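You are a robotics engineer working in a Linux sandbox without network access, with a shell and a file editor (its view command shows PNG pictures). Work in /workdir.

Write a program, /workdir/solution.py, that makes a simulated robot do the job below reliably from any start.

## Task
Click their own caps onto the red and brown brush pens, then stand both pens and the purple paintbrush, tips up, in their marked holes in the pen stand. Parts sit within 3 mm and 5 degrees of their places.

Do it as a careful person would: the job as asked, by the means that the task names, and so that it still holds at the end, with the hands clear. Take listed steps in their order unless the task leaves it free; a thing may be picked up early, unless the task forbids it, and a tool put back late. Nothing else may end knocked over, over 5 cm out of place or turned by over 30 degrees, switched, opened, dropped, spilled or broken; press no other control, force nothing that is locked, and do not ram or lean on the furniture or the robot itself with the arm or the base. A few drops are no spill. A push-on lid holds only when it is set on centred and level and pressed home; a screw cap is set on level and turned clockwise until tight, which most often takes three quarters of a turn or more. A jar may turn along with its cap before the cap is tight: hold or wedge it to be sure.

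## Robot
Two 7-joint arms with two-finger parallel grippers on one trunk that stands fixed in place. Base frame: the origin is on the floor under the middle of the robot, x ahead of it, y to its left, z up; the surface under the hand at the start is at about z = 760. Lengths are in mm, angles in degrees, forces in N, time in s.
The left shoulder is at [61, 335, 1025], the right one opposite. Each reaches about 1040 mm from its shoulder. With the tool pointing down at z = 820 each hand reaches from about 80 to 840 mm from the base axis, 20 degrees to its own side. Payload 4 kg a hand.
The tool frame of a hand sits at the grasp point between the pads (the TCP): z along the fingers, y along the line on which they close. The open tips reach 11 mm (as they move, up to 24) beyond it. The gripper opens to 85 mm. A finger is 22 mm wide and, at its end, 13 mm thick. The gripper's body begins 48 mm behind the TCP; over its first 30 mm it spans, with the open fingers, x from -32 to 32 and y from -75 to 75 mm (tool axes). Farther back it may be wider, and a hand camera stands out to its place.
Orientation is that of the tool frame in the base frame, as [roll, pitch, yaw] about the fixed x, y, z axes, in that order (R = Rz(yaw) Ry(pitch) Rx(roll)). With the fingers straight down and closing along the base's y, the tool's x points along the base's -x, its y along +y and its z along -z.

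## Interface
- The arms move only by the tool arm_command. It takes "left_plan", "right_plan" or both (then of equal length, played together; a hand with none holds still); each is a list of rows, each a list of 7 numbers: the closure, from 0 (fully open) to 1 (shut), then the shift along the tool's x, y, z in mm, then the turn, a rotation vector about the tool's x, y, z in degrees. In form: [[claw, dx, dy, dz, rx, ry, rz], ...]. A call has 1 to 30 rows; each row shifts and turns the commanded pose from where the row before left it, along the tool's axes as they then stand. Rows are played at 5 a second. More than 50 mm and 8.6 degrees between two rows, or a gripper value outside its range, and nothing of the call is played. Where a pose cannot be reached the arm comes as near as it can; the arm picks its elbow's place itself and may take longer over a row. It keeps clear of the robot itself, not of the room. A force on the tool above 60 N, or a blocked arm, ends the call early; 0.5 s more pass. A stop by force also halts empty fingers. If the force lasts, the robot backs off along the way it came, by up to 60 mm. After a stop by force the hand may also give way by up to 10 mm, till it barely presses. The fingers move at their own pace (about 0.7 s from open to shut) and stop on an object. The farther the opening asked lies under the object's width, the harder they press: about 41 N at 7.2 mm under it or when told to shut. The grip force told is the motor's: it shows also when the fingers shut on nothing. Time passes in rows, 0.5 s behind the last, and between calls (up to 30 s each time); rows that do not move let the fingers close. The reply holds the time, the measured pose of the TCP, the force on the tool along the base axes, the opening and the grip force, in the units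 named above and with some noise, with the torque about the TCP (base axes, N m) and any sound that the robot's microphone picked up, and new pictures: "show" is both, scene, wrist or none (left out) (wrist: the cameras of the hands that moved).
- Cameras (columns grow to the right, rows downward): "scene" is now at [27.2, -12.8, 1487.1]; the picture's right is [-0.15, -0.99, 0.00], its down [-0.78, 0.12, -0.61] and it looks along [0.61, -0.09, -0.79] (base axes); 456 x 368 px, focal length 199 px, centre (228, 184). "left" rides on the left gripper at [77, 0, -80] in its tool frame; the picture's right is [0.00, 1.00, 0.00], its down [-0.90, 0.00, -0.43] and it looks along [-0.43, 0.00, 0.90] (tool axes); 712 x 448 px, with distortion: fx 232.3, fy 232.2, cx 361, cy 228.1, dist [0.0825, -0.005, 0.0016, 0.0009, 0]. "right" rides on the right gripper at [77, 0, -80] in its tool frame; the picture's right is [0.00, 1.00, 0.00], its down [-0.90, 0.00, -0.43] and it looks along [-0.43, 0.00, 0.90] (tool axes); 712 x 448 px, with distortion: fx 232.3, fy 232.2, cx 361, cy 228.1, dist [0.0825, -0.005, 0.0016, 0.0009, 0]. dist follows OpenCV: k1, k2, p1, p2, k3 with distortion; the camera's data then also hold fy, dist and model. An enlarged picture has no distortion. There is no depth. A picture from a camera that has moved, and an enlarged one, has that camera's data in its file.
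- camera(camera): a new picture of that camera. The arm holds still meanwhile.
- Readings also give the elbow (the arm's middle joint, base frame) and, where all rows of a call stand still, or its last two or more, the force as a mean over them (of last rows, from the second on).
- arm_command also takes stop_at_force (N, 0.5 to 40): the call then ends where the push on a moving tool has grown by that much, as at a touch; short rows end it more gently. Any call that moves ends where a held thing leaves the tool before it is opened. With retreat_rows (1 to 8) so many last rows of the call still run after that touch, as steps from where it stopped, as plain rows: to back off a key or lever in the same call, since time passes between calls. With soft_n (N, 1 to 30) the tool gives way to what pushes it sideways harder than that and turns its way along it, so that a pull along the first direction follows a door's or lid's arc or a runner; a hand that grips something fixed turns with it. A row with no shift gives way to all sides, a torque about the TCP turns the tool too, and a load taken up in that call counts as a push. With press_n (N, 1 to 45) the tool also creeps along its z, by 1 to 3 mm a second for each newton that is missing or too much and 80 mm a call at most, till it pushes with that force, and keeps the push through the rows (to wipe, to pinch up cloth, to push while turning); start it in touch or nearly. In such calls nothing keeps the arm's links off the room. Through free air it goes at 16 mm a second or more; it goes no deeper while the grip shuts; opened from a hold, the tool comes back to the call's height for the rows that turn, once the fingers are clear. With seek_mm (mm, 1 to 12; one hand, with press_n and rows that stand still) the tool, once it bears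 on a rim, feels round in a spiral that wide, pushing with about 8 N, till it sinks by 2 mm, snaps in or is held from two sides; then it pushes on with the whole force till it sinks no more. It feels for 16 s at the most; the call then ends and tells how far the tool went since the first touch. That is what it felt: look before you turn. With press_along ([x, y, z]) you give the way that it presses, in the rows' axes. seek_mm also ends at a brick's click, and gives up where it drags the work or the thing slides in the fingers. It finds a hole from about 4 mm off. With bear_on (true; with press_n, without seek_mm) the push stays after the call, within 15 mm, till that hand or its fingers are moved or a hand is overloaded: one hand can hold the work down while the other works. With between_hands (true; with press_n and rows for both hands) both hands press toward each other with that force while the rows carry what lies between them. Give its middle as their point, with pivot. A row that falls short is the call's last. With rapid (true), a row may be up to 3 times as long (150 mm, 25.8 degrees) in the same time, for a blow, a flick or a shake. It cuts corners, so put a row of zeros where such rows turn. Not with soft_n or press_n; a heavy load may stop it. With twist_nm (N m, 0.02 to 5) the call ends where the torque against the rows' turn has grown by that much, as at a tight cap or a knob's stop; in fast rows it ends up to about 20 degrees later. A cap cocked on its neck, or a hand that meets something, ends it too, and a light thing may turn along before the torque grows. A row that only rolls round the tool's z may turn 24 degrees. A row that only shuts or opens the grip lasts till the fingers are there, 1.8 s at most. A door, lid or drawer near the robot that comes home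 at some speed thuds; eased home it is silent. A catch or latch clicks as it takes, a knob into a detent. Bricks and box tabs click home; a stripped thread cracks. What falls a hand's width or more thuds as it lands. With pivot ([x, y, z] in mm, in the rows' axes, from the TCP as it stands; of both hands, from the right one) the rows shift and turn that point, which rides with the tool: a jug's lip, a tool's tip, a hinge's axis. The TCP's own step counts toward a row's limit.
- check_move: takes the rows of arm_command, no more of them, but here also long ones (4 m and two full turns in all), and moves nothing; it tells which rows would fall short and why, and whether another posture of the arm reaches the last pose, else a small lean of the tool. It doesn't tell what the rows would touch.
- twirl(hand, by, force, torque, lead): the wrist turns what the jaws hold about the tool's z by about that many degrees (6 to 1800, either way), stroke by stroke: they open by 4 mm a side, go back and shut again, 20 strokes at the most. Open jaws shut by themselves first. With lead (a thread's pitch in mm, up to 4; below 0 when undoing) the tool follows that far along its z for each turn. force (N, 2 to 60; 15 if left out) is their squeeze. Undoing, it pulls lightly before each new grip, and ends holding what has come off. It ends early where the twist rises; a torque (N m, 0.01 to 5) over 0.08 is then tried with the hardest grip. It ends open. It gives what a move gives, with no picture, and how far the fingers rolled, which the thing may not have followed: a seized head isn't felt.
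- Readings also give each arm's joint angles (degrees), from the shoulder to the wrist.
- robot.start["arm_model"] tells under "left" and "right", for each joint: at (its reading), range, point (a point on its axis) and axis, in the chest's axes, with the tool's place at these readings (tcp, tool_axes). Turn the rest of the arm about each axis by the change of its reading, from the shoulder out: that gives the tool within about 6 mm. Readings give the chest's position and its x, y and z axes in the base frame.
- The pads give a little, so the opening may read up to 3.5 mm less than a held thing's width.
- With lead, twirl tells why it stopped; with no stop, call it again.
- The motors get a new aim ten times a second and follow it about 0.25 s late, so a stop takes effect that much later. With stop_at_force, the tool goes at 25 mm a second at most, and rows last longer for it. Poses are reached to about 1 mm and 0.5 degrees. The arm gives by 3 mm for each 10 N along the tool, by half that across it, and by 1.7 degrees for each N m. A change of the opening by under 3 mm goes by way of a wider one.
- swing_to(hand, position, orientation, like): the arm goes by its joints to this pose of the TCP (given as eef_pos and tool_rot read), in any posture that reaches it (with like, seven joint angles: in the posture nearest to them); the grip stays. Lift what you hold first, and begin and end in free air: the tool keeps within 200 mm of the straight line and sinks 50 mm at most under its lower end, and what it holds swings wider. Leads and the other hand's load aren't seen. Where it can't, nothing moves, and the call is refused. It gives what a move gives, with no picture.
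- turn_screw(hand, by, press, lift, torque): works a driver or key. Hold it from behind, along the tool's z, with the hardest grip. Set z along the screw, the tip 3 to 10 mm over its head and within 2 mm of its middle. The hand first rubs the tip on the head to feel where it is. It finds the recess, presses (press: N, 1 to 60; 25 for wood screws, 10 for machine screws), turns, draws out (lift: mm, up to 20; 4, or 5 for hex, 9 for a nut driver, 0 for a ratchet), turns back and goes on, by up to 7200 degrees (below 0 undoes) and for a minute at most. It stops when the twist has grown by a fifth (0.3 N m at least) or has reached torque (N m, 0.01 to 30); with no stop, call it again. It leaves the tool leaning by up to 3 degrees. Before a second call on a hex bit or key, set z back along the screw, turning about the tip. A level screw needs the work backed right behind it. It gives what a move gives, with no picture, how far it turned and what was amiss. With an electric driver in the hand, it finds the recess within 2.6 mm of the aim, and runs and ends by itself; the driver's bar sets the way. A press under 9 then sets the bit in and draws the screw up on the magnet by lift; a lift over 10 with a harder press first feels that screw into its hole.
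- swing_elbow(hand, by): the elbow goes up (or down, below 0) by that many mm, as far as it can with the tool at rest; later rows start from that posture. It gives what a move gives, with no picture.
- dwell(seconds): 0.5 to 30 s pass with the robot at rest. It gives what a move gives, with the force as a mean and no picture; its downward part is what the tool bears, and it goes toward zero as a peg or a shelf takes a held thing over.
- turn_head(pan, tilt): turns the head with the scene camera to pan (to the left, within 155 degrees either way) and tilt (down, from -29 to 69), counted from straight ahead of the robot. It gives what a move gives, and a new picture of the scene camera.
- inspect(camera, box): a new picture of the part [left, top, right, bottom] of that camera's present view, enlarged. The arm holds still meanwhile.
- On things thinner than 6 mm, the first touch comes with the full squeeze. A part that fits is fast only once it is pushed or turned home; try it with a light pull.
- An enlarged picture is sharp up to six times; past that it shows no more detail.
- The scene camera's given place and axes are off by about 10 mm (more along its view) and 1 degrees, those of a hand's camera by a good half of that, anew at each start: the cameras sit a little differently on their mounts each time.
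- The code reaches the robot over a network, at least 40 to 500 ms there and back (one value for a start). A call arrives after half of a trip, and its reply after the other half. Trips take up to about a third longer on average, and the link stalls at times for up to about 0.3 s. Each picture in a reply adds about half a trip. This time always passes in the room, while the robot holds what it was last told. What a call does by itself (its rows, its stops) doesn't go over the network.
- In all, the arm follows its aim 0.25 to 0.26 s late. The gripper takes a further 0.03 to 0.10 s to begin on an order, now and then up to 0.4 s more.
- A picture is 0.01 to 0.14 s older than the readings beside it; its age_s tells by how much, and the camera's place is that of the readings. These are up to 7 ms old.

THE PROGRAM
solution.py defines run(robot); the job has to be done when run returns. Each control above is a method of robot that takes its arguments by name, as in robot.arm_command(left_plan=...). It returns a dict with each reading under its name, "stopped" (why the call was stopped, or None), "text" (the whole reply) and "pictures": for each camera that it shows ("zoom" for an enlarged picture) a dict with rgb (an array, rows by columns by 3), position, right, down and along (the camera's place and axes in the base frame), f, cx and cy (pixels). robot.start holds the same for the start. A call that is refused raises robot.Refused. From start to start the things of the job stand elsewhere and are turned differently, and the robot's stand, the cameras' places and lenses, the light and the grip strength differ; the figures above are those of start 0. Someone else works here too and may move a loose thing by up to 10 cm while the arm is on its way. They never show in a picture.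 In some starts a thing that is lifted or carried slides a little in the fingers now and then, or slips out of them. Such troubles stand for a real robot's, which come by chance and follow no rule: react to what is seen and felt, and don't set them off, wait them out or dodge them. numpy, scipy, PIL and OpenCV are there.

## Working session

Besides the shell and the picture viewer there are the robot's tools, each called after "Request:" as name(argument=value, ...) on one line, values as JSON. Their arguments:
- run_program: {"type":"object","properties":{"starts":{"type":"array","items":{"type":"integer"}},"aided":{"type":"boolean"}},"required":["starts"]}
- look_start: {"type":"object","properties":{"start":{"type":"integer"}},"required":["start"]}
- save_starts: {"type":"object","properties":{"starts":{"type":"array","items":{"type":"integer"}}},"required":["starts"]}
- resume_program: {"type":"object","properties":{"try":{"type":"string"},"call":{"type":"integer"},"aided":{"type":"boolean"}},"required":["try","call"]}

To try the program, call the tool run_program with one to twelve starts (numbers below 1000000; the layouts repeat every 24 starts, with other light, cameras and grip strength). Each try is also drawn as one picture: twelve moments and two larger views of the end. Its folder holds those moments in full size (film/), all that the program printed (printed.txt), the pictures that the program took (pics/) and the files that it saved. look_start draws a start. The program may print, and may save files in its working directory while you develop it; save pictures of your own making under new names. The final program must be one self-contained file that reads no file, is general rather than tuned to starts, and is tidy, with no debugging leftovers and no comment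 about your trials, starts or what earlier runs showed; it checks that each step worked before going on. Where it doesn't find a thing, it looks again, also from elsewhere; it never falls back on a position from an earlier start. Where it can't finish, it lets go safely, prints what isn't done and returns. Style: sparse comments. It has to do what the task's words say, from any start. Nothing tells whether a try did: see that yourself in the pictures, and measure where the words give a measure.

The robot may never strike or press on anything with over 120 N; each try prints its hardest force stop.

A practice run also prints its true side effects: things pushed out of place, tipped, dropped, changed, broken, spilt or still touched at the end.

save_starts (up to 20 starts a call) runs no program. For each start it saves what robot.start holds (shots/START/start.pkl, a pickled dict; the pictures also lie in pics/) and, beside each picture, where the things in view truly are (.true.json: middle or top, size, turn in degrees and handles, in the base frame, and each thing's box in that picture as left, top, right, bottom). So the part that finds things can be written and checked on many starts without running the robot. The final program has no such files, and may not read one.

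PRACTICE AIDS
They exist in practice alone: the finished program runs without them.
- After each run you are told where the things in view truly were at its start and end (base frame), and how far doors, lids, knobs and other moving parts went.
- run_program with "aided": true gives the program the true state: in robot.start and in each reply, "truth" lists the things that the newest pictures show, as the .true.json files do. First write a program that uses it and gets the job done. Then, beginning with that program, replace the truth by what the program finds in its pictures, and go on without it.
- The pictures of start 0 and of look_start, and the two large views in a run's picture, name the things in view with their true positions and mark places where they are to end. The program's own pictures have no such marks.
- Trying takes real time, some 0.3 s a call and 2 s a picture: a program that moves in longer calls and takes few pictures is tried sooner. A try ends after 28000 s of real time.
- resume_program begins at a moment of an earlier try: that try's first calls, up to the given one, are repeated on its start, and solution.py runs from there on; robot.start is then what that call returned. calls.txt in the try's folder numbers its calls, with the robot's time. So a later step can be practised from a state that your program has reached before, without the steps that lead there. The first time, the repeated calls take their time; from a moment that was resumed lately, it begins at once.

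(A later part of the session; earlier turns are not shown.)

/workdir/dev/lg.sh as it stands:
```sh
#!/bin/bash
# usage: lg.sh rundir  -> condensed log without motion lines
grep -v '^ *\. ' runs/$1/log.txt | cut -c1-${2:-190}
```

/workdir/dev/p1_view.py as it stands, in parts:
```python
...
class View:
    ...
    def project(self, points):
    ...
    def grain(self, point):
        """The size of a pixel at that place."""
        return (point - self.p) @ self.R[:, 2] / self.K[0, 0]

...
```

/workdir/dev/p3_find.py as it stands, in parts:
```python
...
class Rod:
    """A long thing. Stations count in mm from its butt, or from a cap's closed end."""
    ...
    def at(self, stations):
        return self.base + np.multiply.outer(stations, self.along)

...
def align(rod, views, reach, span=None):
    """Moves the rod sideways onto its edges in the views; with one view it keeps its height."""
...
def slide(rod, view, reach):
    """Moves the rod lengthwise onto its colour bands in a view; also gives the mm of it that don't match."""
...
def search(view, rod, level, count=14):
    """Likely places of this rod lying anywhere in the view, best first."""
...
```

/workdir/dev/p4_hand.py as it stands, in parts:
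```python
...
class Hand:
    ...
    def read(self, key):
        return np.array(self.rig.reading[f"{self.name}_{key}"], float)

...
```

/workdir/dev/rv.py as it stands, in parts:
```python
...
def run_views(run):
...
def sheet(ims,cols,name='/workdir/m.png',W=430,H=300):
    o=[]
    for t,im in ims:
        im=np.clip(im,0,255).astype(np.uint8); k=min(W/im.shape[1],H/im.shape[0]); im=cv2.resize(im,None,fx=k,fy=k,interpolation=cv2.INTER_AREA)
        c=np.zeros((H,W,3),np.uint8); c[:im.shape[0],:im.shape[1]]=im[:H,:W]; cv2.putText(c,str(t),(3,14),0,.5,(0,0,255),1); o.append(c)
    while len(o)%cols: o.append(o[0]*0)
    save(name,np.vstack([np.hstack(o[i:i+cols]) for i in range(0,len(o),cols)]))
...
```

```bash
cd /workdir && cat dev/dbg.py dev/x8.py dev/rv.py dev/scan.py; ./dev/lg.sh 012_start0 150 | grep -v '^T ' | head -150
```

```text
# ================================================================ DEV ONLY
import pickle, time, traceback
np.set_printoptions(precision=2, suppress=True, linewidth=220)
LOG = open("log.txt", "w"); VIEWS = []; NCALL = [0]; DEPTH = [0]; RIG = []
def say(*a):
    print(" " * DEPTH[0] + " ".join(str(x) for x in a), file=LOG, flush=True)
def show(v):
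    if isinstance(v, Rod):
        if v.base is None: return str(v)
        return f"<{v} mid {v.middle.round(1)} hd {np.degrees(np.arctan2(v.along[1], v.along[0])):.1f} el {np.degrees(np.arcsin(np.clip(v.along[2],-1,1))):.1f} m {v.match:.2f}>"
    if isinstance(v, Grip): return f"<grip {v.hand.name} {v.rod} s{v.station} p{v.pitch} w{v.way} e{int(v.endwise)} o{v.offset} crowd {v.crowding:.0f} cost {v.cost:.1f}>"
    if isinstance(v, Hand): return v.name
    if isinstance(v, View): return f"V{getattr(v,'n','')}"
    if isinstance(v, (list, tuple)): return "[" + " ".join(show(x) for x in v[:3]) + ("…" if len(v) > 3 else "") + "]"
    if isinstance(v, dict): return "{" + " ".join(f"{k}:{show(x)}" for k, x in v.items()) + "}"
    if callable(v): return "fn"
    if isinstance(v, np.ndarray): return str(v.round(1)) if v.size < 8 else "arr"
    if isinstance(v, (float, np.floating)): return f"{v:.2f}"
    return str(v)
def watch(owner, name, enter=True):
    f = owner[name] if isinstance(owner, dict) else getattr(owner, name)
    def g(*a, **k):
        args = " ".join(show(x) for x in (a if isinstance(owner, dict) else a[1:]))
        if enter: say(f"> {name} {args} @{NCALL[0]} t={RIG[0].reading['t'] if RIG else 0}")
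        DEPTH[0] += 1
        try: r = f(*a, **k)
        except Trouble as e:
            say(f"! {name}: {e}"); raise
        finally: DEPTH[0] -= 1
        if name == "pick": say("< pick", show(a[1].rod), "gap", a[1].hand.gap)
        if r is not None: say(f"< {name} {'' if enter else args[:60]} = {show(r)}")
        return r
    if isinstance(owner, dict): owner[name] = g
    else: setattr(owner, name, g)
_call = Rig.call
def call(self, control, **a):
    if not RIG: RIG.append(self)
    NCALL[0] += 1
    try: r = _call(self, control, **a)
    except Trouble as e:
        say(f". {NCALL[0]} {control} REFUSED {e}"); NCALL[0] -= 1; raise
    extra = [l[:200] for l in r["text"].split("\n")[1:] if l and not l.startswith(("left_", "right_", "chest", "head", "left joint", "right joint", "t:"))]
    for h in self.hands:
        if h.name + "_plan" in a or a.get("hand") == h.name:
            e = f" err {np.linalg.norm(h.p - a['position']):.1f} dq {abs(h.q - a['like']).max():.0f}" if control == "swing_to" else ""
            say(f". {NCALL[0]} {control[:5]} {h.name[0]} t={r['t']} p {h.p.round(1)}{e} F {h.read('mean force' if h.name + '_mean force' in r else 'wrist_force').round(1)} gap {h.gap} q {h.q.round().astype(int)} {r['stopped'] or ''} {extra or ''}")
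    if "truth" in r:
        for t in r["truth"]:
            if t["name"].startswith(("red", "brown", "round", "pen st")):
                now = (t["centre"], t["yaw"], t["tilt"])
                if TRUTH.get(t["name"]) != now: say("  T", t["name"], *now)
                TRUTH[t["name"]] = now
    return r
TRUTH = {}
Rig.call = call
_view = Rig.view
def view(self, picture, hand):
    v = _view(self, picture, hand); v.n = NCALL[0]
    VIEWS.append((NCALL[0], hand.name, {k: x for k, x in picture.items() if k != "rgb"}, [(h.p, h.R, h.gap, h.load and dataclasses.asdict(h.load)) for h in self.hands]))
    return v
Rig.view = view
for n in "calibrate find find_stand free_spot facing pick lay set_out ready ready_cap cap_pen line_up stand sight_pair standing_pose sight_hole press insert recover survey take_again check_stand set_down".split():
    if hasattr(Job, n): watch(Job, n)
watch(Job, "choose", False)
for n in "search hollowness".split(): watch(globals(), n, False)
def dump(job):
    pickle.dump((VIEWS, {h.name: vars(h.mount) for h in job.rig.hands}, job.level), open("views.pkl", "wb"))

_do = Job.do
def do(self):
    JOB.append(self)
    try: _do(self)
    except Exception: say(traceback.format_exc()); print(traceback.format_exc()[-600:]); raise
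JOB = []; Job.do = do; _run = run
def run(robot):
    try: _run(robot)
    finally: dump(JOB[0])
exec(open('/workdir/dev/lib.py').read())
import glob,re,json
def run_views(run):
    d=f'/workdir/runs/{run}'; V,M,level=pickle.load(open(d+'/views.pkl','rb'))
    files=sorted(f for f in glob.glob(d+'/pics/*.png') if not os.path.basename(f).startswith('000'))
    files.sort(key=lambda f:int(os.path.basename(f).split('_')[0]))
    assert len(files)==len(V),(len(files),len(V))
    mounts={}
    for h in M: mounts[h]=Mount(); vars(mounts[h]).update(M[h])
    out={}
    for f,(n,h,pic,hands) in zip(files,V):
        v=View(dict(pic,rgb=cv2.imread(f)[...,::-1].copy()),mounts[h],[b for p,R,g,_ in hands for b in gripper_boxes(p,R,g)])
        v.hands=hands; v.file=f; v.hand=h; v.n=n; out[n]=v
    return out,level
def held(v,i):
    p,R,g,l=v.hands[i]; return Rod(**l).carried(p,R)
def truth_at(run,n):
    T={}; 
    for l in open(f'/workdir/runs/{run}/log.txt'):
        m=re.match(r'\s*\. (\d+) ',l)
        if m and int(m[1])>n: break
        m=re.match(r'\s*T (.*) \[(.*)\] (\S+) (\S+)',l)
        if m: T[m[1]]=dict(centre=np.array(eval(m[2])),yaw=float(m[3]),tilt=float(m[4]))
    return T
def sheet(ims,cols,name='/workdir/m.png',W=430,H=300):
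    o=[]
    for t,im in ims:
        im=np.clip(im,0,255).astype(np.uint8); k=min(W/im.shape[1],H/im.shape[0]); im=cv2.resize(im,None,fx=k,fy=k,interpolation=cv2.INTER_AREA)
        c=np.zeros((H,W,3),np.uint8); c[:im.shape[0],:im.shape[1]]=im[:H,:W]; cv2.putText(c,str(t),(3,14),0,.5,(0,0,255),1); o.append(c)
    while len(o)%cols: o.append(o[0]*0)
    save(name,np.vstack([np.hstack(o[i:i+cols]) for i in range(0,len(o),cols)]))
def draw(v,rod,im=None,col=(0,255,0)):
    im=v.rgb.copy() if im is None else im
    s=np.linspace(0,rod.length,40); a=unit(np.cross(rod.along,rod.middle-v.p))
    pts=np.vstack([rod.at(s)+rod.radius(s)[:,None]*a,(rod.at(s)-rod.radius(s)[:,None]*a)[::-1]])
    cv2.polylines(im,[np.round(v.project(pts)*16).astype(np.int32)],True,col,1,cv2.LINE_AA,4); return im
# things that moved while no hand was near / gripping
import re,sys,glob,numpy as np
for d in sorted(glob.glob(f'runs/{sys.argv[1]}_*')):
    last={};hands={}; n=0; since={}
    for l in open(d+'/log.txt'):
        m=re.match(r'\s*\. (\d+) \S+ (\w) t=\S+ p \[(.*?)\].* gap (\S+)',l)
        if m:
            n=int(m[1]); hands[m[2]]=(np.array(m[3].split(),float),float(m[4]))
            for k,c in last.items():
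                if np.linalg.norm(hands[m[2]][0]-c)<110 and hands[m[2]][0][2]-c[2]<45: since[k]=True
        m=re.match(r'\s*T (.*) \[(.*)\] (\S+) (\S+)',l)
        if m:
            c=np.array(eval(m[2]))
            if m[1] in last and np.linalg.norm(c-last[m[1]])>3 and not since.get(m[1]): print(d[5:],n,m[1],last[m[1]],'->',c)
            last[m[1]]=c; since[m[1]]=any(np.linalg.norm(p-c)<130 and p[2]-c[2]<45 for p,g in hands.values())
> calibrate  @0 t=0
   T red brush pen [511.0, 88.0, 765.0] -156.0 90
   T brown brush pen [510.0, 58.0, 765.0] -156.0 90
   T round paintbrush [540.0, -147.0, 770.0] -70.0 85
   T red pen cap [696.0, 14.0, 766.0] 18.0 90
   T brown pen cap [675.0, 19.0, 767.0] 21.0 90
   T pen stand [400.0, -340.0, 781.0] -90.0 0
   T brown ink pencil [749.0, -50.0, 768.0] 0.0 90
> find_stand  @38 t=70.8
> cap_pen red @44 t=93.6
 > ready red pen range(46, 64, 3) 58 @44 t=93.6
  > find red pen @44 t=93.6
   < search V50 red pen 760.00 = [<red pen mid [760.9 -21.5 765.1] hd 88.6 el 0.0 m 0.32> <red pen mid [593.9 300.3 765.1] hd -2.0 el 0.0 m 0.30> <red
   < search V52 red pen 760.00 = [<red pen mid [509.6  87.5 765.1] hd -63.7 el 0.0 m 0.42> <red pen mid [593.  300.1 765.1] hd -1.8 el 0.0 m 0.30> <re
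   < search V54 red pen 760.00 = [<red pen mid [510.9  88.4 765.1] hd -66.0 el 0.0 m 0.85> <red pen mid [510.8  57.9 765.1] hd -66.2 el 0.0 m 0.37> <r
  < find  = [<red pen mid [510.9  88.4 765.1] hd -66.0 el 0.0 m 0.85> V54]
  > free_spot <red pen mid [510.9  88.4 765.1] hd -66.0 el 0.0 m 0.85> [380 220] 45 @54 t=113.4
  < free_spot  = [380. 220. 760.]
  < choose [<grip left red pen s46 p0 w1 e0 o0 crowd 0 cost 1.0> <grip  = <grip left red pen s58 p0 w1 e0 o0 crowd 240 cost 31.2>
  > set_out <red pen mid [510.9  88.4 765.1] hd -66.0 el 0.0 m 0.85> V54 [380. 220. 760.] @57 t=118.3
   < choose [<grip left red pen s6 p0 w1 e0 o0 crowd 0 cost 1.0> <grip l = <grip left red pen s14 p0 w1 e0 o0 crowd 0 cost 2.0>
   > pick <grip left red pen s14 p0 w1 e0 o0 crowd 0 cost 2.0> [380. 220. 760.] @57 t=118.3
      T red brush pen [510.0, 87.0, 810.0] -156.0 90
   < pick <red pen mid [510.7  88.3 765.1] hd -66.2 el 0.0 m 0.82> gap 10.1
   > lay left @66 t=134.5
      T red brush pen [381.0, 220.0, 807.0] -105.0 90
      T red brush pen [381.0, 220.0, 780.0] -105.0 90
      T red brush pen [381.0, 218.0, 765.0] -105.0 90
      T red brush pen [381.0, 219.0, 765.0] -105.0 90
  > find red pen @71 t=145.1
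   < search V74 red pen 760.00 = [<red pen mid [381.3 219.3 765.1] hd -15.5 el 0.0 m 0.89> <red pen mid [381.1 219.4 765.1] hd -15.5 el 0.0 m 0.88> <r
  < find  = [<red pen mid [381.3 219.3 765.1] hd -15.5 el 0.0 m 0.89> V74]
  > free_spot <red pen mid [381.3 219.3 765.1] hd -15.5 el 0.0 m 0.89> [380 220] 45 @74 t=152.3
  < free_spot  = [380. 220. 760.]
  < choose [<grip left red pen s46 p0 w1 e0 o0 crowd 0 cost 1.0> <grip  = <grip left red pen s58 p0 w1 e0 o0 crowd 0 cost 1.7>
 < ready  = [<grip left red pen s58 p0 w1 e0 o0 crowd 0 cost 1.7> [380. 220. 760.]]
 > ready_cap red @76 t=156.3
  > find red cap [left right] @76 t=156.3
   < search V78 red cap 760.00 = [<red cap mid [694.7  14.6 766. ] hd 107.0 el 0.0 m 0.98> <red cap mid [695.   13.8 766. ] hd 107.2 el 0.0 m 0.97> <r
   < search V80 red cap 760.00 = [<red cap mid [694.7  14.4 766. ] hd -72.8 el 0.0 m 0.98> <red cap mid [609.3  18.5 766. ] hd 179.5 el 0.0 m 0.25> <r
  < find  = [<red cap mid [694.7  14.4 766. ] hd -72.8 el 0.0 m 0.98> V80]
  > free_spot <red cap mid [694.7  14.4 766. ] hd -72.8 el 0.0 m 0.98> [410  40] 70 @80 t=164.5
  < free_spot  = [410.  40. 760.]
  > set_out <red cap mid [694.7  14.4 766. ] hd -72.8 el 0.0 m 0.98> V80 [410.  40. 760.] @83 t=170.4
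   < choose [<grip left red cap s23 p0 w1 e0 o0 crowd 0 cost 0.0> <grip  = <grip left red cap s23 p12 w1 e1 o0 crowd 0 cost 0.9>
   > pick <grip left red cap s23 p12 w1 e1 o0 crowd 0 cost 0.9> [410.  40. 760.] @83 t=170.4
      T red ink pencil [822.0, -48.0, 768.0] -180.0 90
      T red pen cap [695.0, 15.0, 768.0] 17.0 88
      T red pen cap [694.0, 15.0, 813.0] 17.0 88
   < pick <red cap mid [694.8  14.9 766. ] hd -73.2 el 0.0 m 0.94> gap 45.8
   > lay left @92 t=185.4
      T red pen cap [546.0, 30.0, 817.0] 46.0 84
      T red pen cap [410.0, 40.0, 808.0] 75.0 88
      T red pen cap [410.0, 41.0, 782.0] 75.0 88
      T red pen cap [411.0, 41.0, 767.0] 75.0 88
      T red pen cap [412.0, 47.0, 766.0] 75.0 90
  > find red cap [right left] @98 t=197.0
   < search V107 red cap 760.00 = [<red cap mid [411.   46.8 766. ] hd -14.6 el 0.0 m 0.99> <red cap mid [431.7  43.2 766. ] hd 13.3 el 0.0 m 0.06> <r
  < find  = [<red cap mid [411.   46.8 766. ] hd -14.6 el 0.0 m 0.99> V107]
  > facing <red cap mid [411.   46.8 766. ] hd -14.6 el 0.0 m 0.99> @107 t=214.8
   < hollowness V109 <red cap mid [409.   47.4 766. ] hd -16.2 el 0.0 m 0.75 = 0.78
   < hollowness V111 <red cap mid [413.3  45.9 766. ] hd 164.0 el 0.0 m 0.75 = 1.53
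  < facing  = <red cap mid [413.3  45.9 766. ] hd 164.0 el 0.0 m 0.75>
 < ready_cap  = <red cap mid [413.3  45.9 766. ] hd 164.0 el 0.0 m 0.75>
 > pick <grip left red pen s58 p0 w1 e0 o0 crowd 0 cost 1.7> [380. 220. 760.] @111 t=222.8
    T red brush pen [381.0, 220.0, 766.0] -105.0 90
    T red brush pen [380.0, 219.0, 810.0] -105.0 90
 < pick <red pen mid [381.4 219.7 765.1] hd -15.4 el 0.0 m 0.87> gap 10.4
   T red brush pen [372.0, 219.0, 834.0] -105.0 90
   T red brush pen [393.0, 245.0, 842.0] 4.0 99
   T red brush pen [437.0, 270.0, 843.0] 75.0 90
   T red brush pen [446.0, 276.0, 815.0] 75.0 90
 > pick <grip right red cap s13 p0 w1 e0 o0 crowd 0 cost 0.0> [413.3  45.9 766. ] @131 t=262.6
    T red pen cap [411.0, 46.0, 767.0] 74.0 90
    T red pen cap [411.0, 45.0, 812.0] 74.0 90
 < pick <red cap mid [411.   45.3 766. ] hd 164.3 el 0.0 m 0.88> gap 12.4
   T red brush pen [416.0, 169.0, 815.0] 75.0 90
   T red pen cap [411.0, 45.0, 811.0] 74.0 90
   T red brush pen [417.0, 169.0, 815.0] 75.0 90
   T red pen cap [406.0, 40.0, 839.0] 74.0 90
   T red pen cap [410.0, 33.0, 843.0] 59.0 79
   T red pen cap [423.0, 32.0, 841.0] 56.0 74
   T red pen cap [443.0, 33.0, 838.0] 61.0 77
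   T red pen cap [478.0, 27.0, 840.0] 75.0 90
   T red pen cap [484.0, 27.0, 815.0] 75.0 90
   T red brush pen [386.0, 54.0, 815.0] 75.0 90
   T red pen cap [484.0, 27.0, 816.0] 75.0 90
 > line_up  @150 t=294.5
  > sight_pair  @150 t=294.5
     T red brush pen [386.0, 53.0, 815.0] 75.0 90
  < sight_pair  = [<red pen mid [385.8  53.8 814.7] hd -14.9 el 0.2 m 0.73> <red cap mid [485.2  25.5 815.5] hd 165.8 el 0.2 m 0.55>]
    T red pen cap [474.0, 31.0, 816.0] 75.0 90
  > sight_pair  @153 t=296.1
     T red pen cap [475.0, 31.0, 815.0] 75.0 90
  < sight_pair  = [<red pen mid [385.7  53.6 814.4] hd -14.9 el 0.3 m 0.76> <red cap mid [474.8  30.2 815.3] hd 164.7 el -1.0 m 0.57>]
 < line_up  = [<red pen mid [385.7  53.6 814.4] hd -14.9 el 0.3 m 0.76> <red cap mid [474.8  30.2 815.3] hd 164.7 el -1.0 m 0.57>]
 > press <red pen mid [385.7  53.6 814.4] hd -14.9 el 0.3 m 0.76> <red cap mid [474.8  30.2 815.3] hd 164.7 el -1.0 m 0.57> @155 t=296.1
    T red brush pen [386.0, 54.0, 815.0] 75.0 90
    T red pen cap [438.0, 41.0, 815.0] 75.0 90
    T red pen cap [436.0, 42.0, 815.0] 75.0 90
    T red brush pen [385.0, 54.0, 815.0] 75.0 90
    T red pen cap [435.0, 42.0, 815.0] 75.0 90
    T red pen cap [434.0, 42.0, 815.0] 75.0 90
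    T red brush pen [384.0, 54.0, 815.0] 75.0 90
    T red pen cap [433.0, 42.0, 815.0] 75.0 90
    T red brush pen [383.0, 54.0, 815.0] 75.0 90
    T red pen cap [432.0, 42.0, 815.0] 74.0 90
    T red brush pen [382.0, 54.0, 815.0] 74.0 90
    T red pen cap [431.0, 42.0, 815.0] 74.0 90
    T red brush pen [382.0, 54.0, 815.0] 75.0 90
    T red brush pen [383.0, 54.0, 815.0] 75.0 90
    T red pen cap [432.0, 42.0, 815.0] 74.0 90
    T red brush pen [384.0, 54.0, 815.0] 75.0 90
    T red pen cap [432.0, 41.0, 815.0] 75.0 90
    T red pen cap [433.0, 42.0, 815.0] 75.0 90
    T red brush pen [385.0, 54.0, 815.0] 75.0 90
    T red pen cap [434.0, 42.0, 815.0] 75.0 90
    T red brush pen [386.0, 54.0, 815.0] 75.0 90
    T red pen cap [435.0, 42.0, 815.0] 75.0 90
    T red brush pen [387.0, 53.0, 815.0] 76.0 90
    T red pen cap [436.0, 42.0, 815.0] 75.0 90
    T red brush pen [388.0, 54.0, 815.0] 76.0 90
    T red pen cap [437.0, 42.0, 815.0] 75.0 90
    T red brush pen [387.0, 54.0, 815.0] 76.0 90
    T red pen cap [436.0, 42.0, 815.0] 75.0 90
   T red brush pen [386.0, 53.0, 815.0] 75.0 90
   T red pen cap [435.0, 42.0, 815.0] 75.0 90
   T red pen cap [435.0, 41.0, 815.0] 75.0 90
 > lay left @174 t=328.9
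    T red brush pen [380.0, 53.0, 843.0] 75.0 90
    T red pen cap [429.0, 41.0, 843.0] 75.0 90
    T red brush pen [360.0, 93.0, 850.0] 62.0 93
    T red pen cap [408.0, 78.0, 847.0] 71.0 93
    T red brush pen [357.0, 136.0, 843.0] 39.0 95
    T red pen cap [405.0, 121.0, 839.0] 70.0 95
    T red brush pen [359.0, 221.0, 835.0] -105.0 90
    T red pen cap [407.0, 209.0, 835.0] 75.0 90
    T red brush pen [376.0, 221.0, 807.0] -105.0 90
    T red pen cap [424.0, 209.0, 808.0] 75.0 90
    T red brush pen [375.0, 221.0, 780.0] -105.0 90
    T red pen cap [424.0, 209.0, 781.0] 75.0 90
    T red brush pen [375.0, 222.0, 766.0] -105.0 90
    T red pen cap [424.0, 209.0, 767.0] 75.0 90
    T red brush pen [375.0, 221.0, 766.0] -106.0 89
    T red pen cap [424.0, 208.0, 767.0] 75.0 90
> cap_pen brown @184 t=349.7
 > ready brown pen range(46, 64, 3) 58 @184 t=349.7
  > find brown pen @184 t=349.7
   < search V188 brown pen 760.00 = [<brown pen mid [510.5  58.5 765.1] hd -66.1 el 0.0 m 0.77> <brown pen mid [595.8 300.4 765.1] hd 178.5 el 0.0 m 0
   < search V190 brown pen 760.00 = [<brown pen mid [510.9  58.4 765.1] hd -66.3 el 0.0 m 0.94> <brown pen mid [510.9  58.6 765.1] hd -66.3 el 0.0 m 0
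```

```bash
cd /workdir && for s in 0 9 12 14 15 17; do echo "== $s"; grep -v '^ *T ' runs/012_start$s/log.txt | grep -B5 -A3 'no clear way' | cut -c1-200 | head -24; done
```

```text
== 0
 > find_stand  @328 t=607.8
  . 329 arm_c r t=609.6 p [ 330.  -479.9 1029.8] F [-0.   0.   0.3] gap 85.1 q [-96  30 -98 107  30  80 151]  
  . 330 swing r t=612.5 p [ 431.2 -394.3  963.7] err 0.5 dq 2 F [0.1 0.3 0. ] gap 85.1 q [-55  31 -59  99  19  70 112]  
 > standing_pose [ 399.6 -381.7  832. ] @331 t=612.5
 < standing_pose  = [[ 393.7 -359.8  910.9] arr]
 ! stand: no clear way for the left hand
> recover no clear way for the left hand @331 t=612.5
 > lay left @331 t=612.5
  . 332 swing r t=616.6 p [ 330.4 -480.1 1029.7] err 0.5 dq 4 F [ 0.5 -0.2 -0.2] gap 85.1 q [-96  30 -98 106  30  79 152]  
  . 333 swing l t=618.7 p [484.8 -45.9 839. ] err 0.3 dq 1 F [-0.7  0.4  0.1] gap 7.2 q [ 21  53 -24  69   2  66 -72]  
== 9
  . 326 arm_c r t=698.4 p [ 329.8 -480.  1029.9] F [0.1 0.1 0.1] gap 84.9 q [-97  30 -98 107  30  80 151]  
  . 327 swing r t=700.8 p [ 360.8 -352.5 1004.5] err 0.3 dq 1 F [-0.5 -0.3  0.4] gap 84.9 q [-74  23 -85 109  18  71 124]  
  . 328 swing r t=703.6 p [ 430.6 -244.2  963.6] err 0.2 dq 2 F [ 0.3 -0.9 -0.6] gap 84.9 q [-36  30 -62 101  19  66  89]  
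 > standing_pose [ 400.3 -231.9  831.4] @329 t=703.6
 < standing_pose  = [[ 400.3 -207.3  909.4] arr]
 ! stand: no clear way for the left hand
> recover no clear way for the left hand @329 t=703.6
 > lay left @329 t=703.6
  . 330 swing r t=708.1 p [ 361.1 -346.4 1004.6] err 0.2 dq 1 F [ 0.  -0.6  0.7] gap 84.9 q [-74  23 -86 110  18  70 123]  
  . 331 swing r t=710.5 p [ 330.2 -479.7 1029.3] err 0.4 dq 4 F [0.8 0.3 0.1] gap 84.9 q [-96  30 -98 106  30  80 151]  
== 12
 > find_stand  @316 t=689.6
  . 317 arm_c r t=691.7 p [ 329.9 -479.9 1029.7] F [-0.1  0.   0.1] gap 84.8 q [-97  30 -98 107  30  79 152]  
  . 318 swing r t=695.2 p [ 431.9 -343.6  963.5] err 0.7 dq 2 F [ 0.9 -0.2  0.5] gap 84.8 q [-50  30 -61 101  18  68 104]  
 > standing_pose [ 400.4 -332.1  831.6] @319 t=695.2
 < standing_pose  = [[ 400.4 -309.1  909.7] arr]
 ! stand: no clear way for the left hand
> recover no clear way for the left hand @319 t=695.2
 > lay left @319 t=695.2
  . 320 swing r t=700.1 p [ 330.  -480.2 1029.6] err 0.2 dq 4 F [-0.8 -0.7 -0.6] gap 84.8 q [-96  30 -98 106  30  80 151]  
  . 321 swing l t=703.6 p [360.9 166.3 829.1] err 0.3 dq 3 F [-0.1 -0.2 -0.7] gap 7.3 q [ -1  44 -41 104  23  63 -35]  
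== 14
  . 337 arm_c r t=695.6 p [ 329.7 -480.  1029.4] F [0.2 0.  0. ] gap 85.4 q [-97  30 -98 107  30  80 151]  
  . 338 swing r t=698.2 p [ 360.9 -329.1 1003.7] err 0.4 dq 0 F [0.1 0.  0. ] gap 85.4 q [-71  22 -85 110  17  70 121]  
  . 339 swing r t=701.0 p [ 431.5 -193.7  963.4] err 0.5 dq 2 F [ 0.3 -0.8  0.3] gap 85.4 q [-27  31 -60  99  18  66  83]  
 > standing_pose [ 400.3 -181.9  831.8] @340 t=701.0
 < standing_pose  = [[ 400.3 -157.8  910.4] arr]
 ! stand: no clear way for the left hand
> recover no clear way for the left hand @340 t=701.0
 > lay left @340 t=701.0
  . 341 swing r t=705.6 p [ 360.2 -322.5 1004.2] err 0.6 dq 1 F [ 0.1 -0.4  0.1] gap 85.4 q [-72  23 -87 110  17  69 119]  
  . 342 swing r t=708.1 p [ 330.6 -479.9 1030.4] err 0.9 dq 5 F [ 0.6 -0.6  0. ] gap 85.4 q [-96  32 -99 106  32  81 149]  
== 15
  . 323 arm_c r t=693.4 p [ 330.3 -480.2 1029.8] F [ 0.  -0.1 -0.1] gap 84.7 q [-97  29 -98 106  30  79 152]  
  . 324 swing r t=695.8 p [ 360.8 -351.8 1004.1] err 1.0 dq 0 F [ 0.8 -0.2  0.8] gap 84.7 q [-74  22 -84 109  17  70 125]  
  . 325 swing r t=698.5 p [ 430.5 -243.7  963. ] err 0.7 dq 2 F [-0.2 -0.3 -0.5] gap 84.7 q [-36  30 -61 101  18  66  90]  
 > standing_pose [ 400.  -232.6  831.8] @326 t=698.5
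 < standing_pose  = [[ 400.  -209.4  909.4] arr]
 ! stand: no clear way for the left hand
> recover no clear way for the left hand @326 t=698.5
 > lay left @326 t=698.5
  . 327 swing r t=702.5 p [ 361.5 -345.8 1004.8] err 0.7 dq 1 F [1.2 0.5 0.3] gap 84.7 q [-74  23 -85 109  17  70 124]  
  . 328 swing r t=704.9 p [ 329.5 -480.4 1029.8] err 0.6 dq 4 F [ 0.   0.9 -0.3] gap 84.7 q [-97  30 -98 106  30  80 151]  
== 17
  . 318 arm_c r t=588.5 p [ 330.  -479.9 1029.7] F [-0.2 -0.1 -0.1] gap 84.8 q [-97  30 -98 107  30  80 151]  
  . 319 swing r t=590.5 p [ 362.3 -375.8 1003.5] err 0.7 dq 0 F [-0.5  0.7  0.5] gap 84.8 q [-75  23 -82 108  18  72 128]  
  . 320 swing r t=592.9 p [ 431.  -292.9  962.9] err 0.4 dq 2 F [-0.1 -0.9  0.1] gap 84.8 q [-43  30 -62 101  18  67  96]  
 > standing_pose [ 399.9 -281.2  831.2] @321 t=592.9
 < standing_pose  = [[ 399.9 -256.5  909.2] arr]
 ! stand: no clear way for the left hand
> recover no clear way for the left hand @321 t=592.9
 > lay left @321 t=592.9
  . 322 swing r t=596.6 p [ 361.9 -370.5 1003.4] err 0.3 dq 1 F [-1.1 -0.5 -0.6] gap 84.8 q [-76  23 -83 108  18  71 128]  
  . 323 swing r t=598.6 p [ 329.4 -480.4 1029. ] err 0.8 dq 4 F [ 0.5 -0.4 -0.3] gap 84.8 q [-97  30 -98 106  30  80 152]  
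```

```bash
cd /workdir && ./dev/lg.sh 012_start0 170 | grep -v '^ *T ' | awk '/> stand /{f=1} f' | head -120
```

```text
> stand purple @306 t=565.8
 > ready purple paintbrush range(58, 80, 3) 76 -20 @306 t=565.8
  > find purple paintbrush @306 t=565.8
   < search V310 purple paintbrush 760.00 = [<purple paintbrush mid [ 538.6 -150.2  763.6] hd 44.7 el 0.0 m 0.52> <purple paintbrush mid [542.1 448.  763.6] hd 177.3 el 0
   < search V312 purple paintbrush 760.00 = [<purple paintbrush mid [ 541.5 -145.3  763.6] hd 46.4 el 0.0 m 0.83> <purple paintbrush mid [ 541.7 -145.1  763.6] hd 46.5 el
  < find  = [<purple paintbrush mid [ 541.5 -145.3  763.6] hd 46.4 el 0.0 m 0.83> V312]
  > free_spot <purple paintbrush mid [ 541.5 -145.3  763.6] hd 46.4 el 0.0 m 0.83> [380 220] 45 @312 t=576.4
  < free_spot  = [384. 276. 760.]
  < choose [<grip left purple paintbrush s58 p-20 w1 e0 o0 crowd 0 cost = <grip left purple paintbrush s70 p-20 w1 e0 o0 crowd 0 cost 3.3>
 < ready  = [<grip left purple paintbrush s70 p-20 w1 e0 o0 crowd 0 cost 3.3> [384. 276. 760.]]
 > pick <grip left purple paintbrush s70 p-20 w1 e0 o0 crowd 0 cost 3.3> [384. 276. 760.] @317 t=586.1
 < pick <purple paintbrush mid [ 541.5 -145.3  763.6] hd 46.7 el 0.0 m 0.64> gap 7.2
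 > find_stand  @328 t=607.8
 > standing_pose [ 399.6 -381.7  832. ] @331 t=612.5
 < standing_pose  = [[ 393.7 -359.8  910.9] arr]
 ! stand: no clear way for the left hand
> recover no clear way for the left hand @331 t=612.5
 > lay left @331 t=612.5
> stand purple @340 t=630.5
 > ready purple paintbrush range(58, 80, 3) 76 -20 @340 t=630.5
  > find purple paintbrush @340 t=630.5
   < search V343 purple paintbrush 760.00 = [<purple paintbrush mid [383.8 271.8 763.6] hd -16.1 el 0.0 m 0.56> <purple paintbrush mid [600.8 352.8 763.6] hd 1.5 el 0.0 m
   < search V345 purple paintbrush 760.00 = [<purple paintbrush mid [382.7 272.  763.6] hd -16.0 el 0.0 m 0.64> <purple paintbrush mid [640.9 293.7 763.6] hd -0.3 el 0.0 
   < search V348 purple paintbrush 760.00 = [<purple paintbrush mid [381.5 272.2 763.6] hd -15.0 el 0.0 m 0.60> <purple paintbrush mid [796.2 223.4 763.6] hd 2.8 el 0.0 m
   < search V350 purple paintbrush 760.00 = [<purple paintbrush mid [382.7 271.6 763.6] hd -15.6 el 0.0 m 0.77> <purple paintbrush mid [320.4 177.5 763.6] hd 165.2 el 0.0
   < search V353 purple paintbrush 760.00 = [<purple paintbrush mid [510.6 448.3 763.6] hd 177.5 el 0.0 m 0.09> <purple paintbrush mid [593.  384.5 763.6] hd -0.2 el 0.0 
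   < search V356 purple paintbrush 760.00 = [<purple paintbrush mid [383.4 271.5 763.6] hd -15.7 el 0.0 m 0.76> <purple paintbrush mid [425.5 259.  763.6] hd 162.5 el 0.0
  < find  = [<purple paintbrush mid [383.4 271.5 763.6] hd -15.7 el 0.0 m 0.76> V356]
  > free_spot <purple paintbrush mid [383.4 271.5 763.6] hd -15.7 el 0.0 m 0.76> [380 220] 45 @356 t=665.9
  < free_spot  = [382. 276. 760.]
  < choose [<grip left purple paintbrush s58 p-20 w1 e0 o0 crowd 0 cost = <grip left purple paintbrush s76 p-20 w1 e0 o0 crowd 0 cost 1.9>
 < ready  = [<grip left purple paintbrush s76 p-20 w1 e0 o0 crowd 0 cost 1.9> [382. 276. 760.]]
 > pick <grip left purple paintbrush s76 p-20 w1 e0 o0 crowd 0 cost 1.9> [382. 276. 760.] @358 t=669.4
 < pick <purple paintbrush mid [384.  271.5 763.6] hd -15.9 el 0.0 m 0.66> gap 7.7
 > find_stand  @366 t=684.8
 > standing_pose [ 399.4 -381.7  832. ] @368 t=687.8
 < standing_pose  = [[ 393.3 -358.8  916.7] arr]
 > insert [[[ 463.5 -554.8  921.8] arr] [[ 559.7 -463.2  930.6] arr]] @373 t=698.0
  > sight_hole [[[ 463.5 -554.8  921.8] arr] [[ 559.7 -463.2  930.6] arr]] @373 t=698.0
  < sight_hole  = [<purple paintbrush mid [ 399.2 -380.7  924.8] hd 130.8 el 89.1 m 0.66> [ 400.1 -381.   802.5]]
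 > survey [purple] [[[ 463.5 -554.8  921.8] arr] [[ 559.7 -463.2  930.6] arr]] @382 t=714.1
 < survey  = [<purple paintbrush mid [ 400.3 -381.   863.5] hd -50.3 el 89.9 m 0.82>]
> stand brown @386 t=717.3
 > ready brown capped pen range(58, 80, 3) 76 -20 @386 t=717.3
  > find brown capped pen @386 t=717.3
   < search V394 brown capped pen 760.00 = [<brown capped pen mid [377.4 167.5 765.1] hd -15.1 el 0.0 m 0.96> <brown capped pen mid [377.7 167.4 765.1] hd -15.1 el 0.0 m 
  < find  = [<brown capped pen mid [377.4 167.5 765.1] hd -15.1 el 0.0 m 0.96> V394]
  > free_spot <brown capped pen mid [377.4 167.5 765.1] hd -15.1 el 0.0 m 0.96> [380 220] 45 @394 t=733.9
  < free_spot  = [374. 166. 760.]
  < choose [<grip left brown capped pen s58 p-20 w1 e0 o0 crowd 0 cost  = <grip left brown capped pen s76 p-20 w1 e0 o0 crowd 0 cost 2.4>
 < ready  = [<grip left brown capped pen s76 p-20 w1 e0 o0 crowd 0 cost 2.4> [374. 166. 760.]]
 > pick <grip left brown capped pen s76 p-20 w1 e0 o0 crowd 0 cost 2.4> [374. 166. 760.] @396 t=737.3
 < pick <brown capped pen mid [376.5 167.9 765.1] hd -15.1 el 0.0 m 0.80> gap 10.8
 > find_stand  @404 t=754.8
 > standing_pose [ 399.2 -339.9  832. ] @407 t=759.4
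 < standing_pose  = [[ 399.2 -317.6  916.1] arr]
 > insert [[[ 463.3 -512.9  921.8] arr] [[ 559.5 -421.3  930.6] arr]] @413 t=770.6
  > sight_hole [[[ 463.3 -512.9  921.8] arr] [[ 559.5 -421.3  930.6] arr]] @413 t=770.6
  < sight_hole  = [<brown capped pen mid [ 398.6 -338.   902.9] hd 19.8 el 89.5 m 0.48> [ 399.5 -338.8  802.2]]
 > survey [brown] [[[ 463.3 -512.9  921.8] arr] [[ 559.5 -421.3  930.6] arr]] @422 t=789.0
 < survey  = [<brown capped pen mid [ 400.2 -339.   839.7] hd -101.2 el 89.8 m 0.73>]
> stand red @426 t=792.2
 > ready red capped pen range(58, 80, 3) 76 -20 @426 t=792.2
  > find red capped pen @426 t=792.2
   < search V437 red capped pen 760.00 = [<red capped pen mid [379.8 220.4 765.1] hd -15.2 el 0.0 m 0.91> <red capped pen mid [379.8 220.4 765.1] hd -15.2 el 0.0 m 0.91> 
  < find  = [<red capped pen mid [379.8 220.4 765.1] hd -15.2 el 0.0 m 0.91> V437]
  > free_spot <red capped pen mid [379.8 220.4 765.1] hd -15.2 el 0.0 m 0.91> [380 220] 45 @437 t=814.9
  < free_spot  = [380. 220. 760.]
  < choose [<grip left red capped pen s58 p-20 w1 e0 o0 crowd 0 cost 1. = <grip left red capped pen s76 p-20 w1 e0 o0 crowd 0 cost 2.2>
 < ready  = [<grip left red capped pen s76 p-20 w1 e0 o0 crowd 0 cost 2.2> [380. 220. 760.]]
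 > pick <grip left red capped pen s76 p-20 w1 e0 o0 crowd 0 cost 2.2> [380. 220. 760.] @439 t=818.3
 < pick <red capped pen mid [378.4 221.2 765.1] hd -15.1 el 0.0 m 0.62> gap 11.0
 > find_stand  @447 t=835.1
 > standing_pose [ 399.8 -297.6  832. ] @450 t=839.7
 < standing_pose  = [[ 399.8 -275.2  917.1] arr]
 > insert [[[ 463.8 -470.7  921.8] arr] [[ 560.  -379.1  930.6] arr]] @456 t=850.7
  > sight_hole [[[ 463.8 -470.7  921.8] arr] [[ 560.  -379.1  930.6] arr]] @456 t=850.7
  < sight_hole  = [<red capped pen mid [ 400.5 -296.2  904.6] hd 55.3 el 89.3 m 0.62> [ 400.4 -297.3  803.2]]
 > survey [red] [[[ 463.8 -470.7  921.8] arr] [[ 560.  -379.1  930.6] arr]] @465 t=869.9
 < survey  = [<red capped pen mid [ 400.3 -298.2  839.7] hd 146.8 el 89.6 m 0.83>]
> check_stand  @469 t=873.1
 > find_stand  @470 t=882.4
 > survey [brown purple red] [[[ 463.6 -513.   921.8] arr] [[ 559.7 -421.4  930.6] arr]] @472 t=888.4
 < survey  = [<brown capped pen mid [ 400.4 -338.9  839.7] hd -41.4 el 89.6 m 0.83> <purple paintbrush mid [ 400.1 -381.2  863.5] hd -41.7 el 89.8 m 0.89> <red capped pen
> recover None @476 t=897.2
```

```bash
cd /workdir && ./dev/lg.sh 012_start15 210 | grep -v '^ *T ' | awk '/> stand /{f=1} f' | head -70
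```

```text
> stand purple @304 t=657.0
 > ready purple paintbrush range(58, 80, 3) 76 -20 @304 t=657.0
  > find purple paintbrush @304 t=657.0
   < search V308 purple paintbrush 759.75 = [<purple paintbrush mid [543.3  27.8 763.4] hd 49.5 el 0.0 m 0.48> <purple paintbrush mid [766.7 372.  763.4] hd 2.3 el 0.0 m 0.16> <purple paintbrush mid [780.3 332.
   < search V310 purple paintbrush 759.75 = [<purple paintbrush mid [544.5  28.  763.4] hd 49.0 el 0.0 m 0.84> <purple paintbrush mid [532.5 292.4 763.4] hd 151.9 el 0.0 m 0.26> <purple paintbrush mid [512.1  -
  < find  = [<purple paintbrush mid [544.5  28.  763.4] hd 49.0 el 0.0 m 0.84> V310]
  > free_spot <purple paintbrush mid [544.5  28.  763.4] hd 49.0 el 0.0 m 0.84> [380 220] 45 @310 t=667.6
  < free_spot  = [378.  162.  759.8]
  < choose [<grip left purple paintbrush s58 p-20 w1 e0 o0 crowd 0 cost = <grip left purple paintbrush s70 p-20 w1 e0 o0 crowd 0 cost 1.8>
 < ready  = [<grip left purple paintbrush s70 p-20 w1 e0 o0 crowd 0 cost 1.8> [378.  162.  759.8]]
 > pick <grip left purple paintbrush s70 p-20 w1 e0 o0 crowd 0 cost 1.8> [378.  162.  759.8] @313 t=674.9
 < pick <purple paintbrush mid [544.1  27.7 763.4] hd 49.3 el 0.0 m 0.70> gap 7.3
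 > find_stand  @322 t=691.5
 > standing_pose [ 400.  -232.6  831.8] @326 t=698.5
 < standing_pose  = [[ 400.  -209.4  909.4] arr]
 ! stand: no clear way for the left hand
> recover no clear way for the left hand @326 t=698.5
 > lay left @326 t=698.5
> stand purple @333 t=715.4
 > ready purple paintbrush range(58, 80, 3) 76 -20 @333 t=715.4
  > find purple paintbrush @333 t=715.4
   < search V336 purple paintbrush 759.75 = [<purple paintbrush mid [379.2 162.2 763.4] hd -15.1 el 0.0 m 0.61> <purple paintbrush mid [544.2 286.  763.4] hd 151.9 el 0.0 m 0.23> <purple paintbrush mid [550.7  
   < search V338 purple paintbrush 759.75 = [<purple paintbrush mid [378.5 162.4 763.4] hd -15.1 el 0.0 m 0.68> <purple paintbrush mid [578.4 268.3 763.4] hd 152.2 el 0.0 m 0.16> <purple paintbrush mid [552.1  
   < search V341 purple paintbrush 759.75 = [<purple paintbrush mid [790.4 371.6 763.4] hd -169.9 el 0.0 m 0.13> <purple paintbrush mid [853.4   8.7 763.4] hd 0.0 el 0.0 m 0.12> <purple paintbrush mid [709.4 28
   < search V343 purple paintbrush 759.75 = [<purple paintbrush mid [376.9 163.4 763.4] hd -15.1 el 0.0 m 0.61> <purple paintbrush mid [830.4   8.9 763.4] hd 0.4 el 0.0 m 0.12> <purple paintbrush mid [342.2 224
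   < search V346 purple paintbrush 759.75 = [<purple paintbrush mid [378.7 162.6 763.4] hd -15.5 el 0.0 m 0.80> <purple paintbrush mid [768.1 361.6 763.4] hd 2.9 el 0.0 m 0.20> <purple paintbrush mid [623.2 442
   < search V349 purple paintbrush 759.75 = [<purple paintbrush mid [703.1 355.7 763.4] hd -176.3 el 0.0 m 0.15> <purple paintbrush mid [782.4 359.6 763.4] hd 2.2 el 0.0 m 0.09> <purple paintbrush mid [552.  22
   < search V351 purple paintbrush 759.75 = [<purple paintbrush mid [274.5 304.2 763.4] hd 165.2 el 0.0 m 0.12> <purple paintbrush mid [280.2 245.4 763.4] hd 167.4 el 0.0 m 0.08> <purple paintbrush mid [337.  2
   < search V353 purple paintbrush 759.75 = [<purple paintbrush mid [786.2 360.  763.4] hd 2.1 el 0.0 m 0.13> <purple paintbrush mid [565.9 445.3 763.4] hd 177.4 el 0.0 m 0.12> <purple paintbrush mid [837.3 362
   < search V356 purple paintbrush 759.75 = [<purple paintbrush mid [731.4 144.9 763.4] hd 89.7 el 0.0 m 0.18> <purple paintbrush mid [762.5  56.9 763.4] hd -90.9 el 0.0 m 0.10> <purple paintbrush mid [762.2  3
   < search V358 purple paintbrush 759.75 = [<purple paintbrush mid [797.3 346.9 763.4] hd 33.5 el 0.0 m 0.13> <purple paintbrush mid [768.8 364.  763.4] hd 3.1 el 0.0 m 0.12> <purple paintbrush mid [649.8 -17.
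   < search V360 purple paintbrush 759.75 = [<purple paintbrush mid [699.9 357.7 763.4] hd -176.4 el 0.0 m 0.19> <purple paintbrush mid [787.  362.  763.4] hd 2.5 el 0.0 m 0.13> <purple paintbrush mid [659.3 30
   < search V363 purple paintbrush 759.75 = [<purple paintbrush mid [378.4 161.7 763.4] hd -15.8 el 0.0 m 0.56> <purple paintbrush mid [419.8 256.4 763.4] hd -15.8 el 0.0 m 0.19> <purple paintbrush mid [419.5 2
   < search V368 purple paintbrush 759.75 = [<purple paintbrush mid [832.2 196.1 763.4] hd -176.6 el 0.0 m 0.13> <purple paintbrush mid [760.9  81.2 763.4] hd 90.0 el 0.0 m 0.11> <purple paintbrush mid [755.   
   < search V371 purple paintbrush 759.75 = [<purple paintbrush mid [815.2 358.  763.4] hd 33.4 el 0.0 m 0.13> <purple paintbrush mid [836.3 -66.1 763.4] hd 0.1 el 0.0 m 0.09> <purple paintbrush mid [848.4   7.
   < search V376 purple paintbrush 759.75 = [<purple paintbrush mid [812.4 362.5 763.4] hd 3.1 el 0.0 m 0.23> <purple paintbrush mid [636.3 446.  763.4] hd 0.5 el 0.0 m 0.08> <purple paintbrush mid [638.1 446. 
   < search V381 purple paintbrush 759.75 = [<purple paintbrush mid [ 820.  -202.5  763.4] hd 0.2 el 0.0 m 0.08> <purple paintbrush mid [810.9 -61.7 763.4] hd 0.7 el 0.0 m 0.05> <purple paintbrush mid [730.6 -8
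   < search V384 purple paintbrush 759.75 = [<purple paintbrush mid [378.3 162.5 763.4] hd -14.8 el 0.0 m 0.63> <purple paintbrush mid [ 563.3 -156.5  763.4] hd -86.8 el 0.0 m 0.15> <purple paintbrush mid [549.
   < search V388 purple paintbrush 759.75 = [<purple paintbrush mid [844.2   4.1 763.4] hd -178.9 el 0.0 m 0.15> <purple paintbrush mid [793.2 -70.6 763.4] hd 89.8 el 0.0 m 0.07> <purple paintbrush mid [ 726.2 
   < search V391 purple paintbrush 759.75 = [<purple paintbrush mid [788.1 361.9 763.4] hd 3.0 el 0.0 m 0.18> <purple paintbrush mid [529.3 476.4 763.4] hd 177.1 el 0.0 m 0.13> <purple paintbrush mid [538.3 445
   < search V395 purple paintbrush 759.75 = [<purple paintbrush mid [378.3 162.  763.4] hd -15.6 el 0.0 m 0.81> <purple paintbrush mid [549.4 100.3 763.4] hd -86.9 el 0.0 m 0.16> <purple paintbrush mid [450.2 1
   < search V400 purple paintbrush 759.75 = [<purple paintbrush mid [178.   34.5 763.4] hd 90.4 el 0.0 m 0.04> <purple paintbrush mid [ 206.5 -106.5  763.4] hd 89.9 el 0.0 m 0.04> <purple paintbrush mid [ 177.5
   < search V403 purple paintbrush 759.75 = [<purple paintbrush mid [ 207.8 -312.7  763.4] hd 90.8 el 0.0 m 0.04> <purple paintbrush mid [ 140.4 -457.1  763.4] hd -176.7 el 0.0 m 0.02> <purple paintbrush mid [ 
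   < search V405 purple paintbrush 759.75 = [<purple paintbrush mid [613.3 513.2 763.4] hd 2.0 el 0.0 m 0.04> <purple paintbrush mid [209.6 392.2 763.4] hd -88.7 el 0.0 m 0.04> <purple paintbrush mid [564.5 449
   ! find: the purple paintbrush can't be found
  ! ready: the purple paintbrush can't be found
 ! stand: the purple paintbrush can't be found
> recover the purple paintbrush can't be found @405 t=904.4
> stand purple @405 t=904.4
 > ready purple paintbrush range(58, 80, 3) 76 -20 @405 t=904.4
  > find purple paintbrush @405 t=904.4
   < search V410 purple paintbrush 759.75 = [<purple paintbrush mid [379.1 162.4 763.4] hd -15.2 el 0.0 m 0.58> <purple paintbrush mid [553.5  -2.5 763.4] hd -87.9 el 0.0 m 0.12> <purple paintbrush mid [368.3 1
   < search V412 purple paintbrush 759.75 = [<purple paintbrush mid [378.8 162.4 763.4] hd -15.1 el 0.0 m 0.62> <purple paintbrush mid [836.5 -67.1 763.4] hd 1.1 el 0.0 m 0.12> <purple paintbrush mid [ 731.1 -1
   < search V414 purple paintbrush 759.75 = [<purple paintbrush mid [379.5 162.6 763.4] hd -14.9 el 0.0 m 0.82> <purple paintbrush mid [263.5 191.8 763.4] hd 166.5 el 0.0 m 0.26> <purple paintbrush mid [ 727.8 
   < search V417 purple paintbrush 759.75 = [<purple paintbrush mid [378.9 162.4 763.4] hd -15.2 el 0.0 m 0.65> <purple paintbrush mid [379.2 162.3 763.4] hd -15.2 el 0.0 m 0.59> <purple paintbrush mid [389.2 2
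  < find  = [<purple paintbrush mid [378.9 162.4 763.4] hd -15.2 el 0.0 m 0.65> V417]
  > free_spot <purple paintbrush mid [378.9 162.4 763.4] hd -15.2 el 0.0 m 0.65> [380 220] 45 @417 t=933.5
  < free_spot  = [390.  158.  759.8]
  < choose [<grip left purple paintbrush s58 p-20 w1 e0 o0 crowd 0 cost = <grip left purple paintbrush s76 p-20 w1 e0 o0 crowd 0 cost 2.7>
 < ready  = [<grip left purple paintbrush s76 p-20 w1 e0 o0 crowd 0 cost 2.7> [390.  158.  759.8]]
 > pick <grip left purple paintbrush s76 p-20 w1 e0 o0 crowd 0 cost 2.7> [390.  158.  759.8] @419 t=937.8
 < pick <purple paintbrush mid [379.8 162.1 763.4] hd -15.0 el 0.0 m 0.72> gap 7.1
 > find_stand  @427 t=958.3
 > standing_pose [ 399.9 -232.5  831.8] @430 t=963.7
 < standing_pose  = [[ 399.9 -208.4  915.8] arr]
 > insert [[[ 465.  -404.6  921.6] arr] [[ 560.3 -312.5  930.2] arr]] @436 t=976.1
  > sight_hole [[[ 465.  -404.6  921.6] arr] [[ 560.3 -312.5  930.2] arr]] @436 t=976.1
  < sight_hole  = [<purple paintbrush mid [ 400.  -232.6  925.3] hd 60.5 el 89.0 m 0.73> [ 400.  -232.8  801.7]]
 > survey [purple] [[[ 465.  -404.6  921.6] arr] [[ 560.3 -312.5  930.2] arr]] @445 t=994.1
 < survey  = [<purple paintbrush mid [ 400.1 -231.9  863.2] hd 61.6 el 90.0 m 0.83>]
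```

```bash
cd /workdir && export OMP_NUM_THREADS=1 OPENBLAS_NUM_THREADS=1 && cat dev/lib.py && cat > /tmp/a.py <<'E'
exec(open('/workdir/dev/rv.py').read())
V,level=run_views('012_start15')
ims=[]
for n in (336,346,343,417):
    v=V[n]; f=search(v,Rod('paintbrush','purple'),level)[0]
    print(n,v.hand,v.rgb.shape,f.match, align(f,[v],1.6).match, slide(f,v,3)[1], v.grain(f.middle), v.p)
    px=v.project(f.at(np.array([-20,210]))); lo=np.maximum(px.min(0)-40,0).astype(int); hi=(px.max(0)+40).astype(int)
    ims.append((n,v.rgb[lo[1]:hi[1],lo[0]:hi[0]]))
sheet(ims,2,W=600,H=600)
E
python3 /tmp/a.py
```

```text
import pickle,sys,time,os
for f in ['p0_base','p1_view','p3_find','p4_hand','p5_job']:
    if os.path.exists(f'/workdir/dev/{f}.py'): exec(compile(open(f'/workdir/dev/{f}.py').read(),f+'.py','exec'))
np.set_printoptions(precision=2,suppress=True,linewidth=200)
S=[0,1,2,5,6,7,11,12,13,15,16,21]
def grips(r):
    return [c for h in('left','right') for c in gripper_boxes(np.array(r[h+'_eef_pos']),Rotation.from_euler('xyz',r[h+'_tool_rot'],degrees=True).as_matrix(),r[h+'_finger_gap'])]
def load(s):
    T,log=pickle.load(open(f'/workdir/runs/009_start{s}/log.pkl','rb'))
    M=pickle.load(open('/workdir/dev/mounts.pkl','rb')); mounts={}
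    for h in('left','right'):
        m=Mount(); m.shift,m.twist,_=M[s,h]; mounts[h]=m
    V=[(t,h,View(list(r['pictures'].values())[0],mounts[h],grips(r))) for t,h,r in log]
    for h in mounts:
        g=np.stack([*np.meshgrid(np.arange(300,750,4.),np.arange(-350,350,4.),indexing='ij')],-1); g=np.dstack([g,np.full(g.shape[:2],760.)])
        px=np.vstack([a[b] for a,b in (v.sample(g) for t,hh,v in V if hh==h and t=='cal')])
        mounts[h].wood=np.median(px,0)
    return T,V,mounts
def save(name,rgb): cv2.imwrite(name,np.ascontiguousarray(np.clip(rgb,0,255).astype(np.uint8)[...,::-1]))
names=['red brush pen','brown brush pen','round paintbrush','red pen cap','brown pen cap']
def rod_of(T,n):
    t=T[n]; kind='cap' if 'cap' in n else 'paintbrush' if 'paint' in n else 'pen'
    d=heading(t['yaw']+90)
    if kind=='paintbrush': d=turn(np.cross(heading(t['yaw']+117),Z),5)@heading(t['yaw']+117)
    r=Rod(kind,n.split()[0].replace('round','purple'),np.zeros(3),d); r.base=np.array(t['centre'])-d*r.length/2
    if kind!='paintbrush': r.base[2]=760+r.radius(40)
    return r
def err(f,r):
    d=f.middle-r.middle; return abs(d@np.cross(Z,r.along)),d@r.along,angle(flat(f.along),flat(r.along))
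336 left (449, 712, 3) 0.6050214551995173 0.838174810104093 28.372071507501307 0.6266681460778729 [368.76 162.1  993.6 ]
346 left (448, 712, 3) 0.7978282095537647 0.8927557426528483 12.231046691297298 1.3811879299073366 [ 596.13  322.07 1068.  ]
343 left (448, 712, 3) 0.6134936942901027 0.6235421419239063 28.30132080481861 1.394360079731161 [ 410.12   50.05 1068.38]
417 left (449, 712, 3) 0.654462176086774 0.817743249851207 23.323006189398733 0.7115449355079595 [266.22 199.67 993.08]
```

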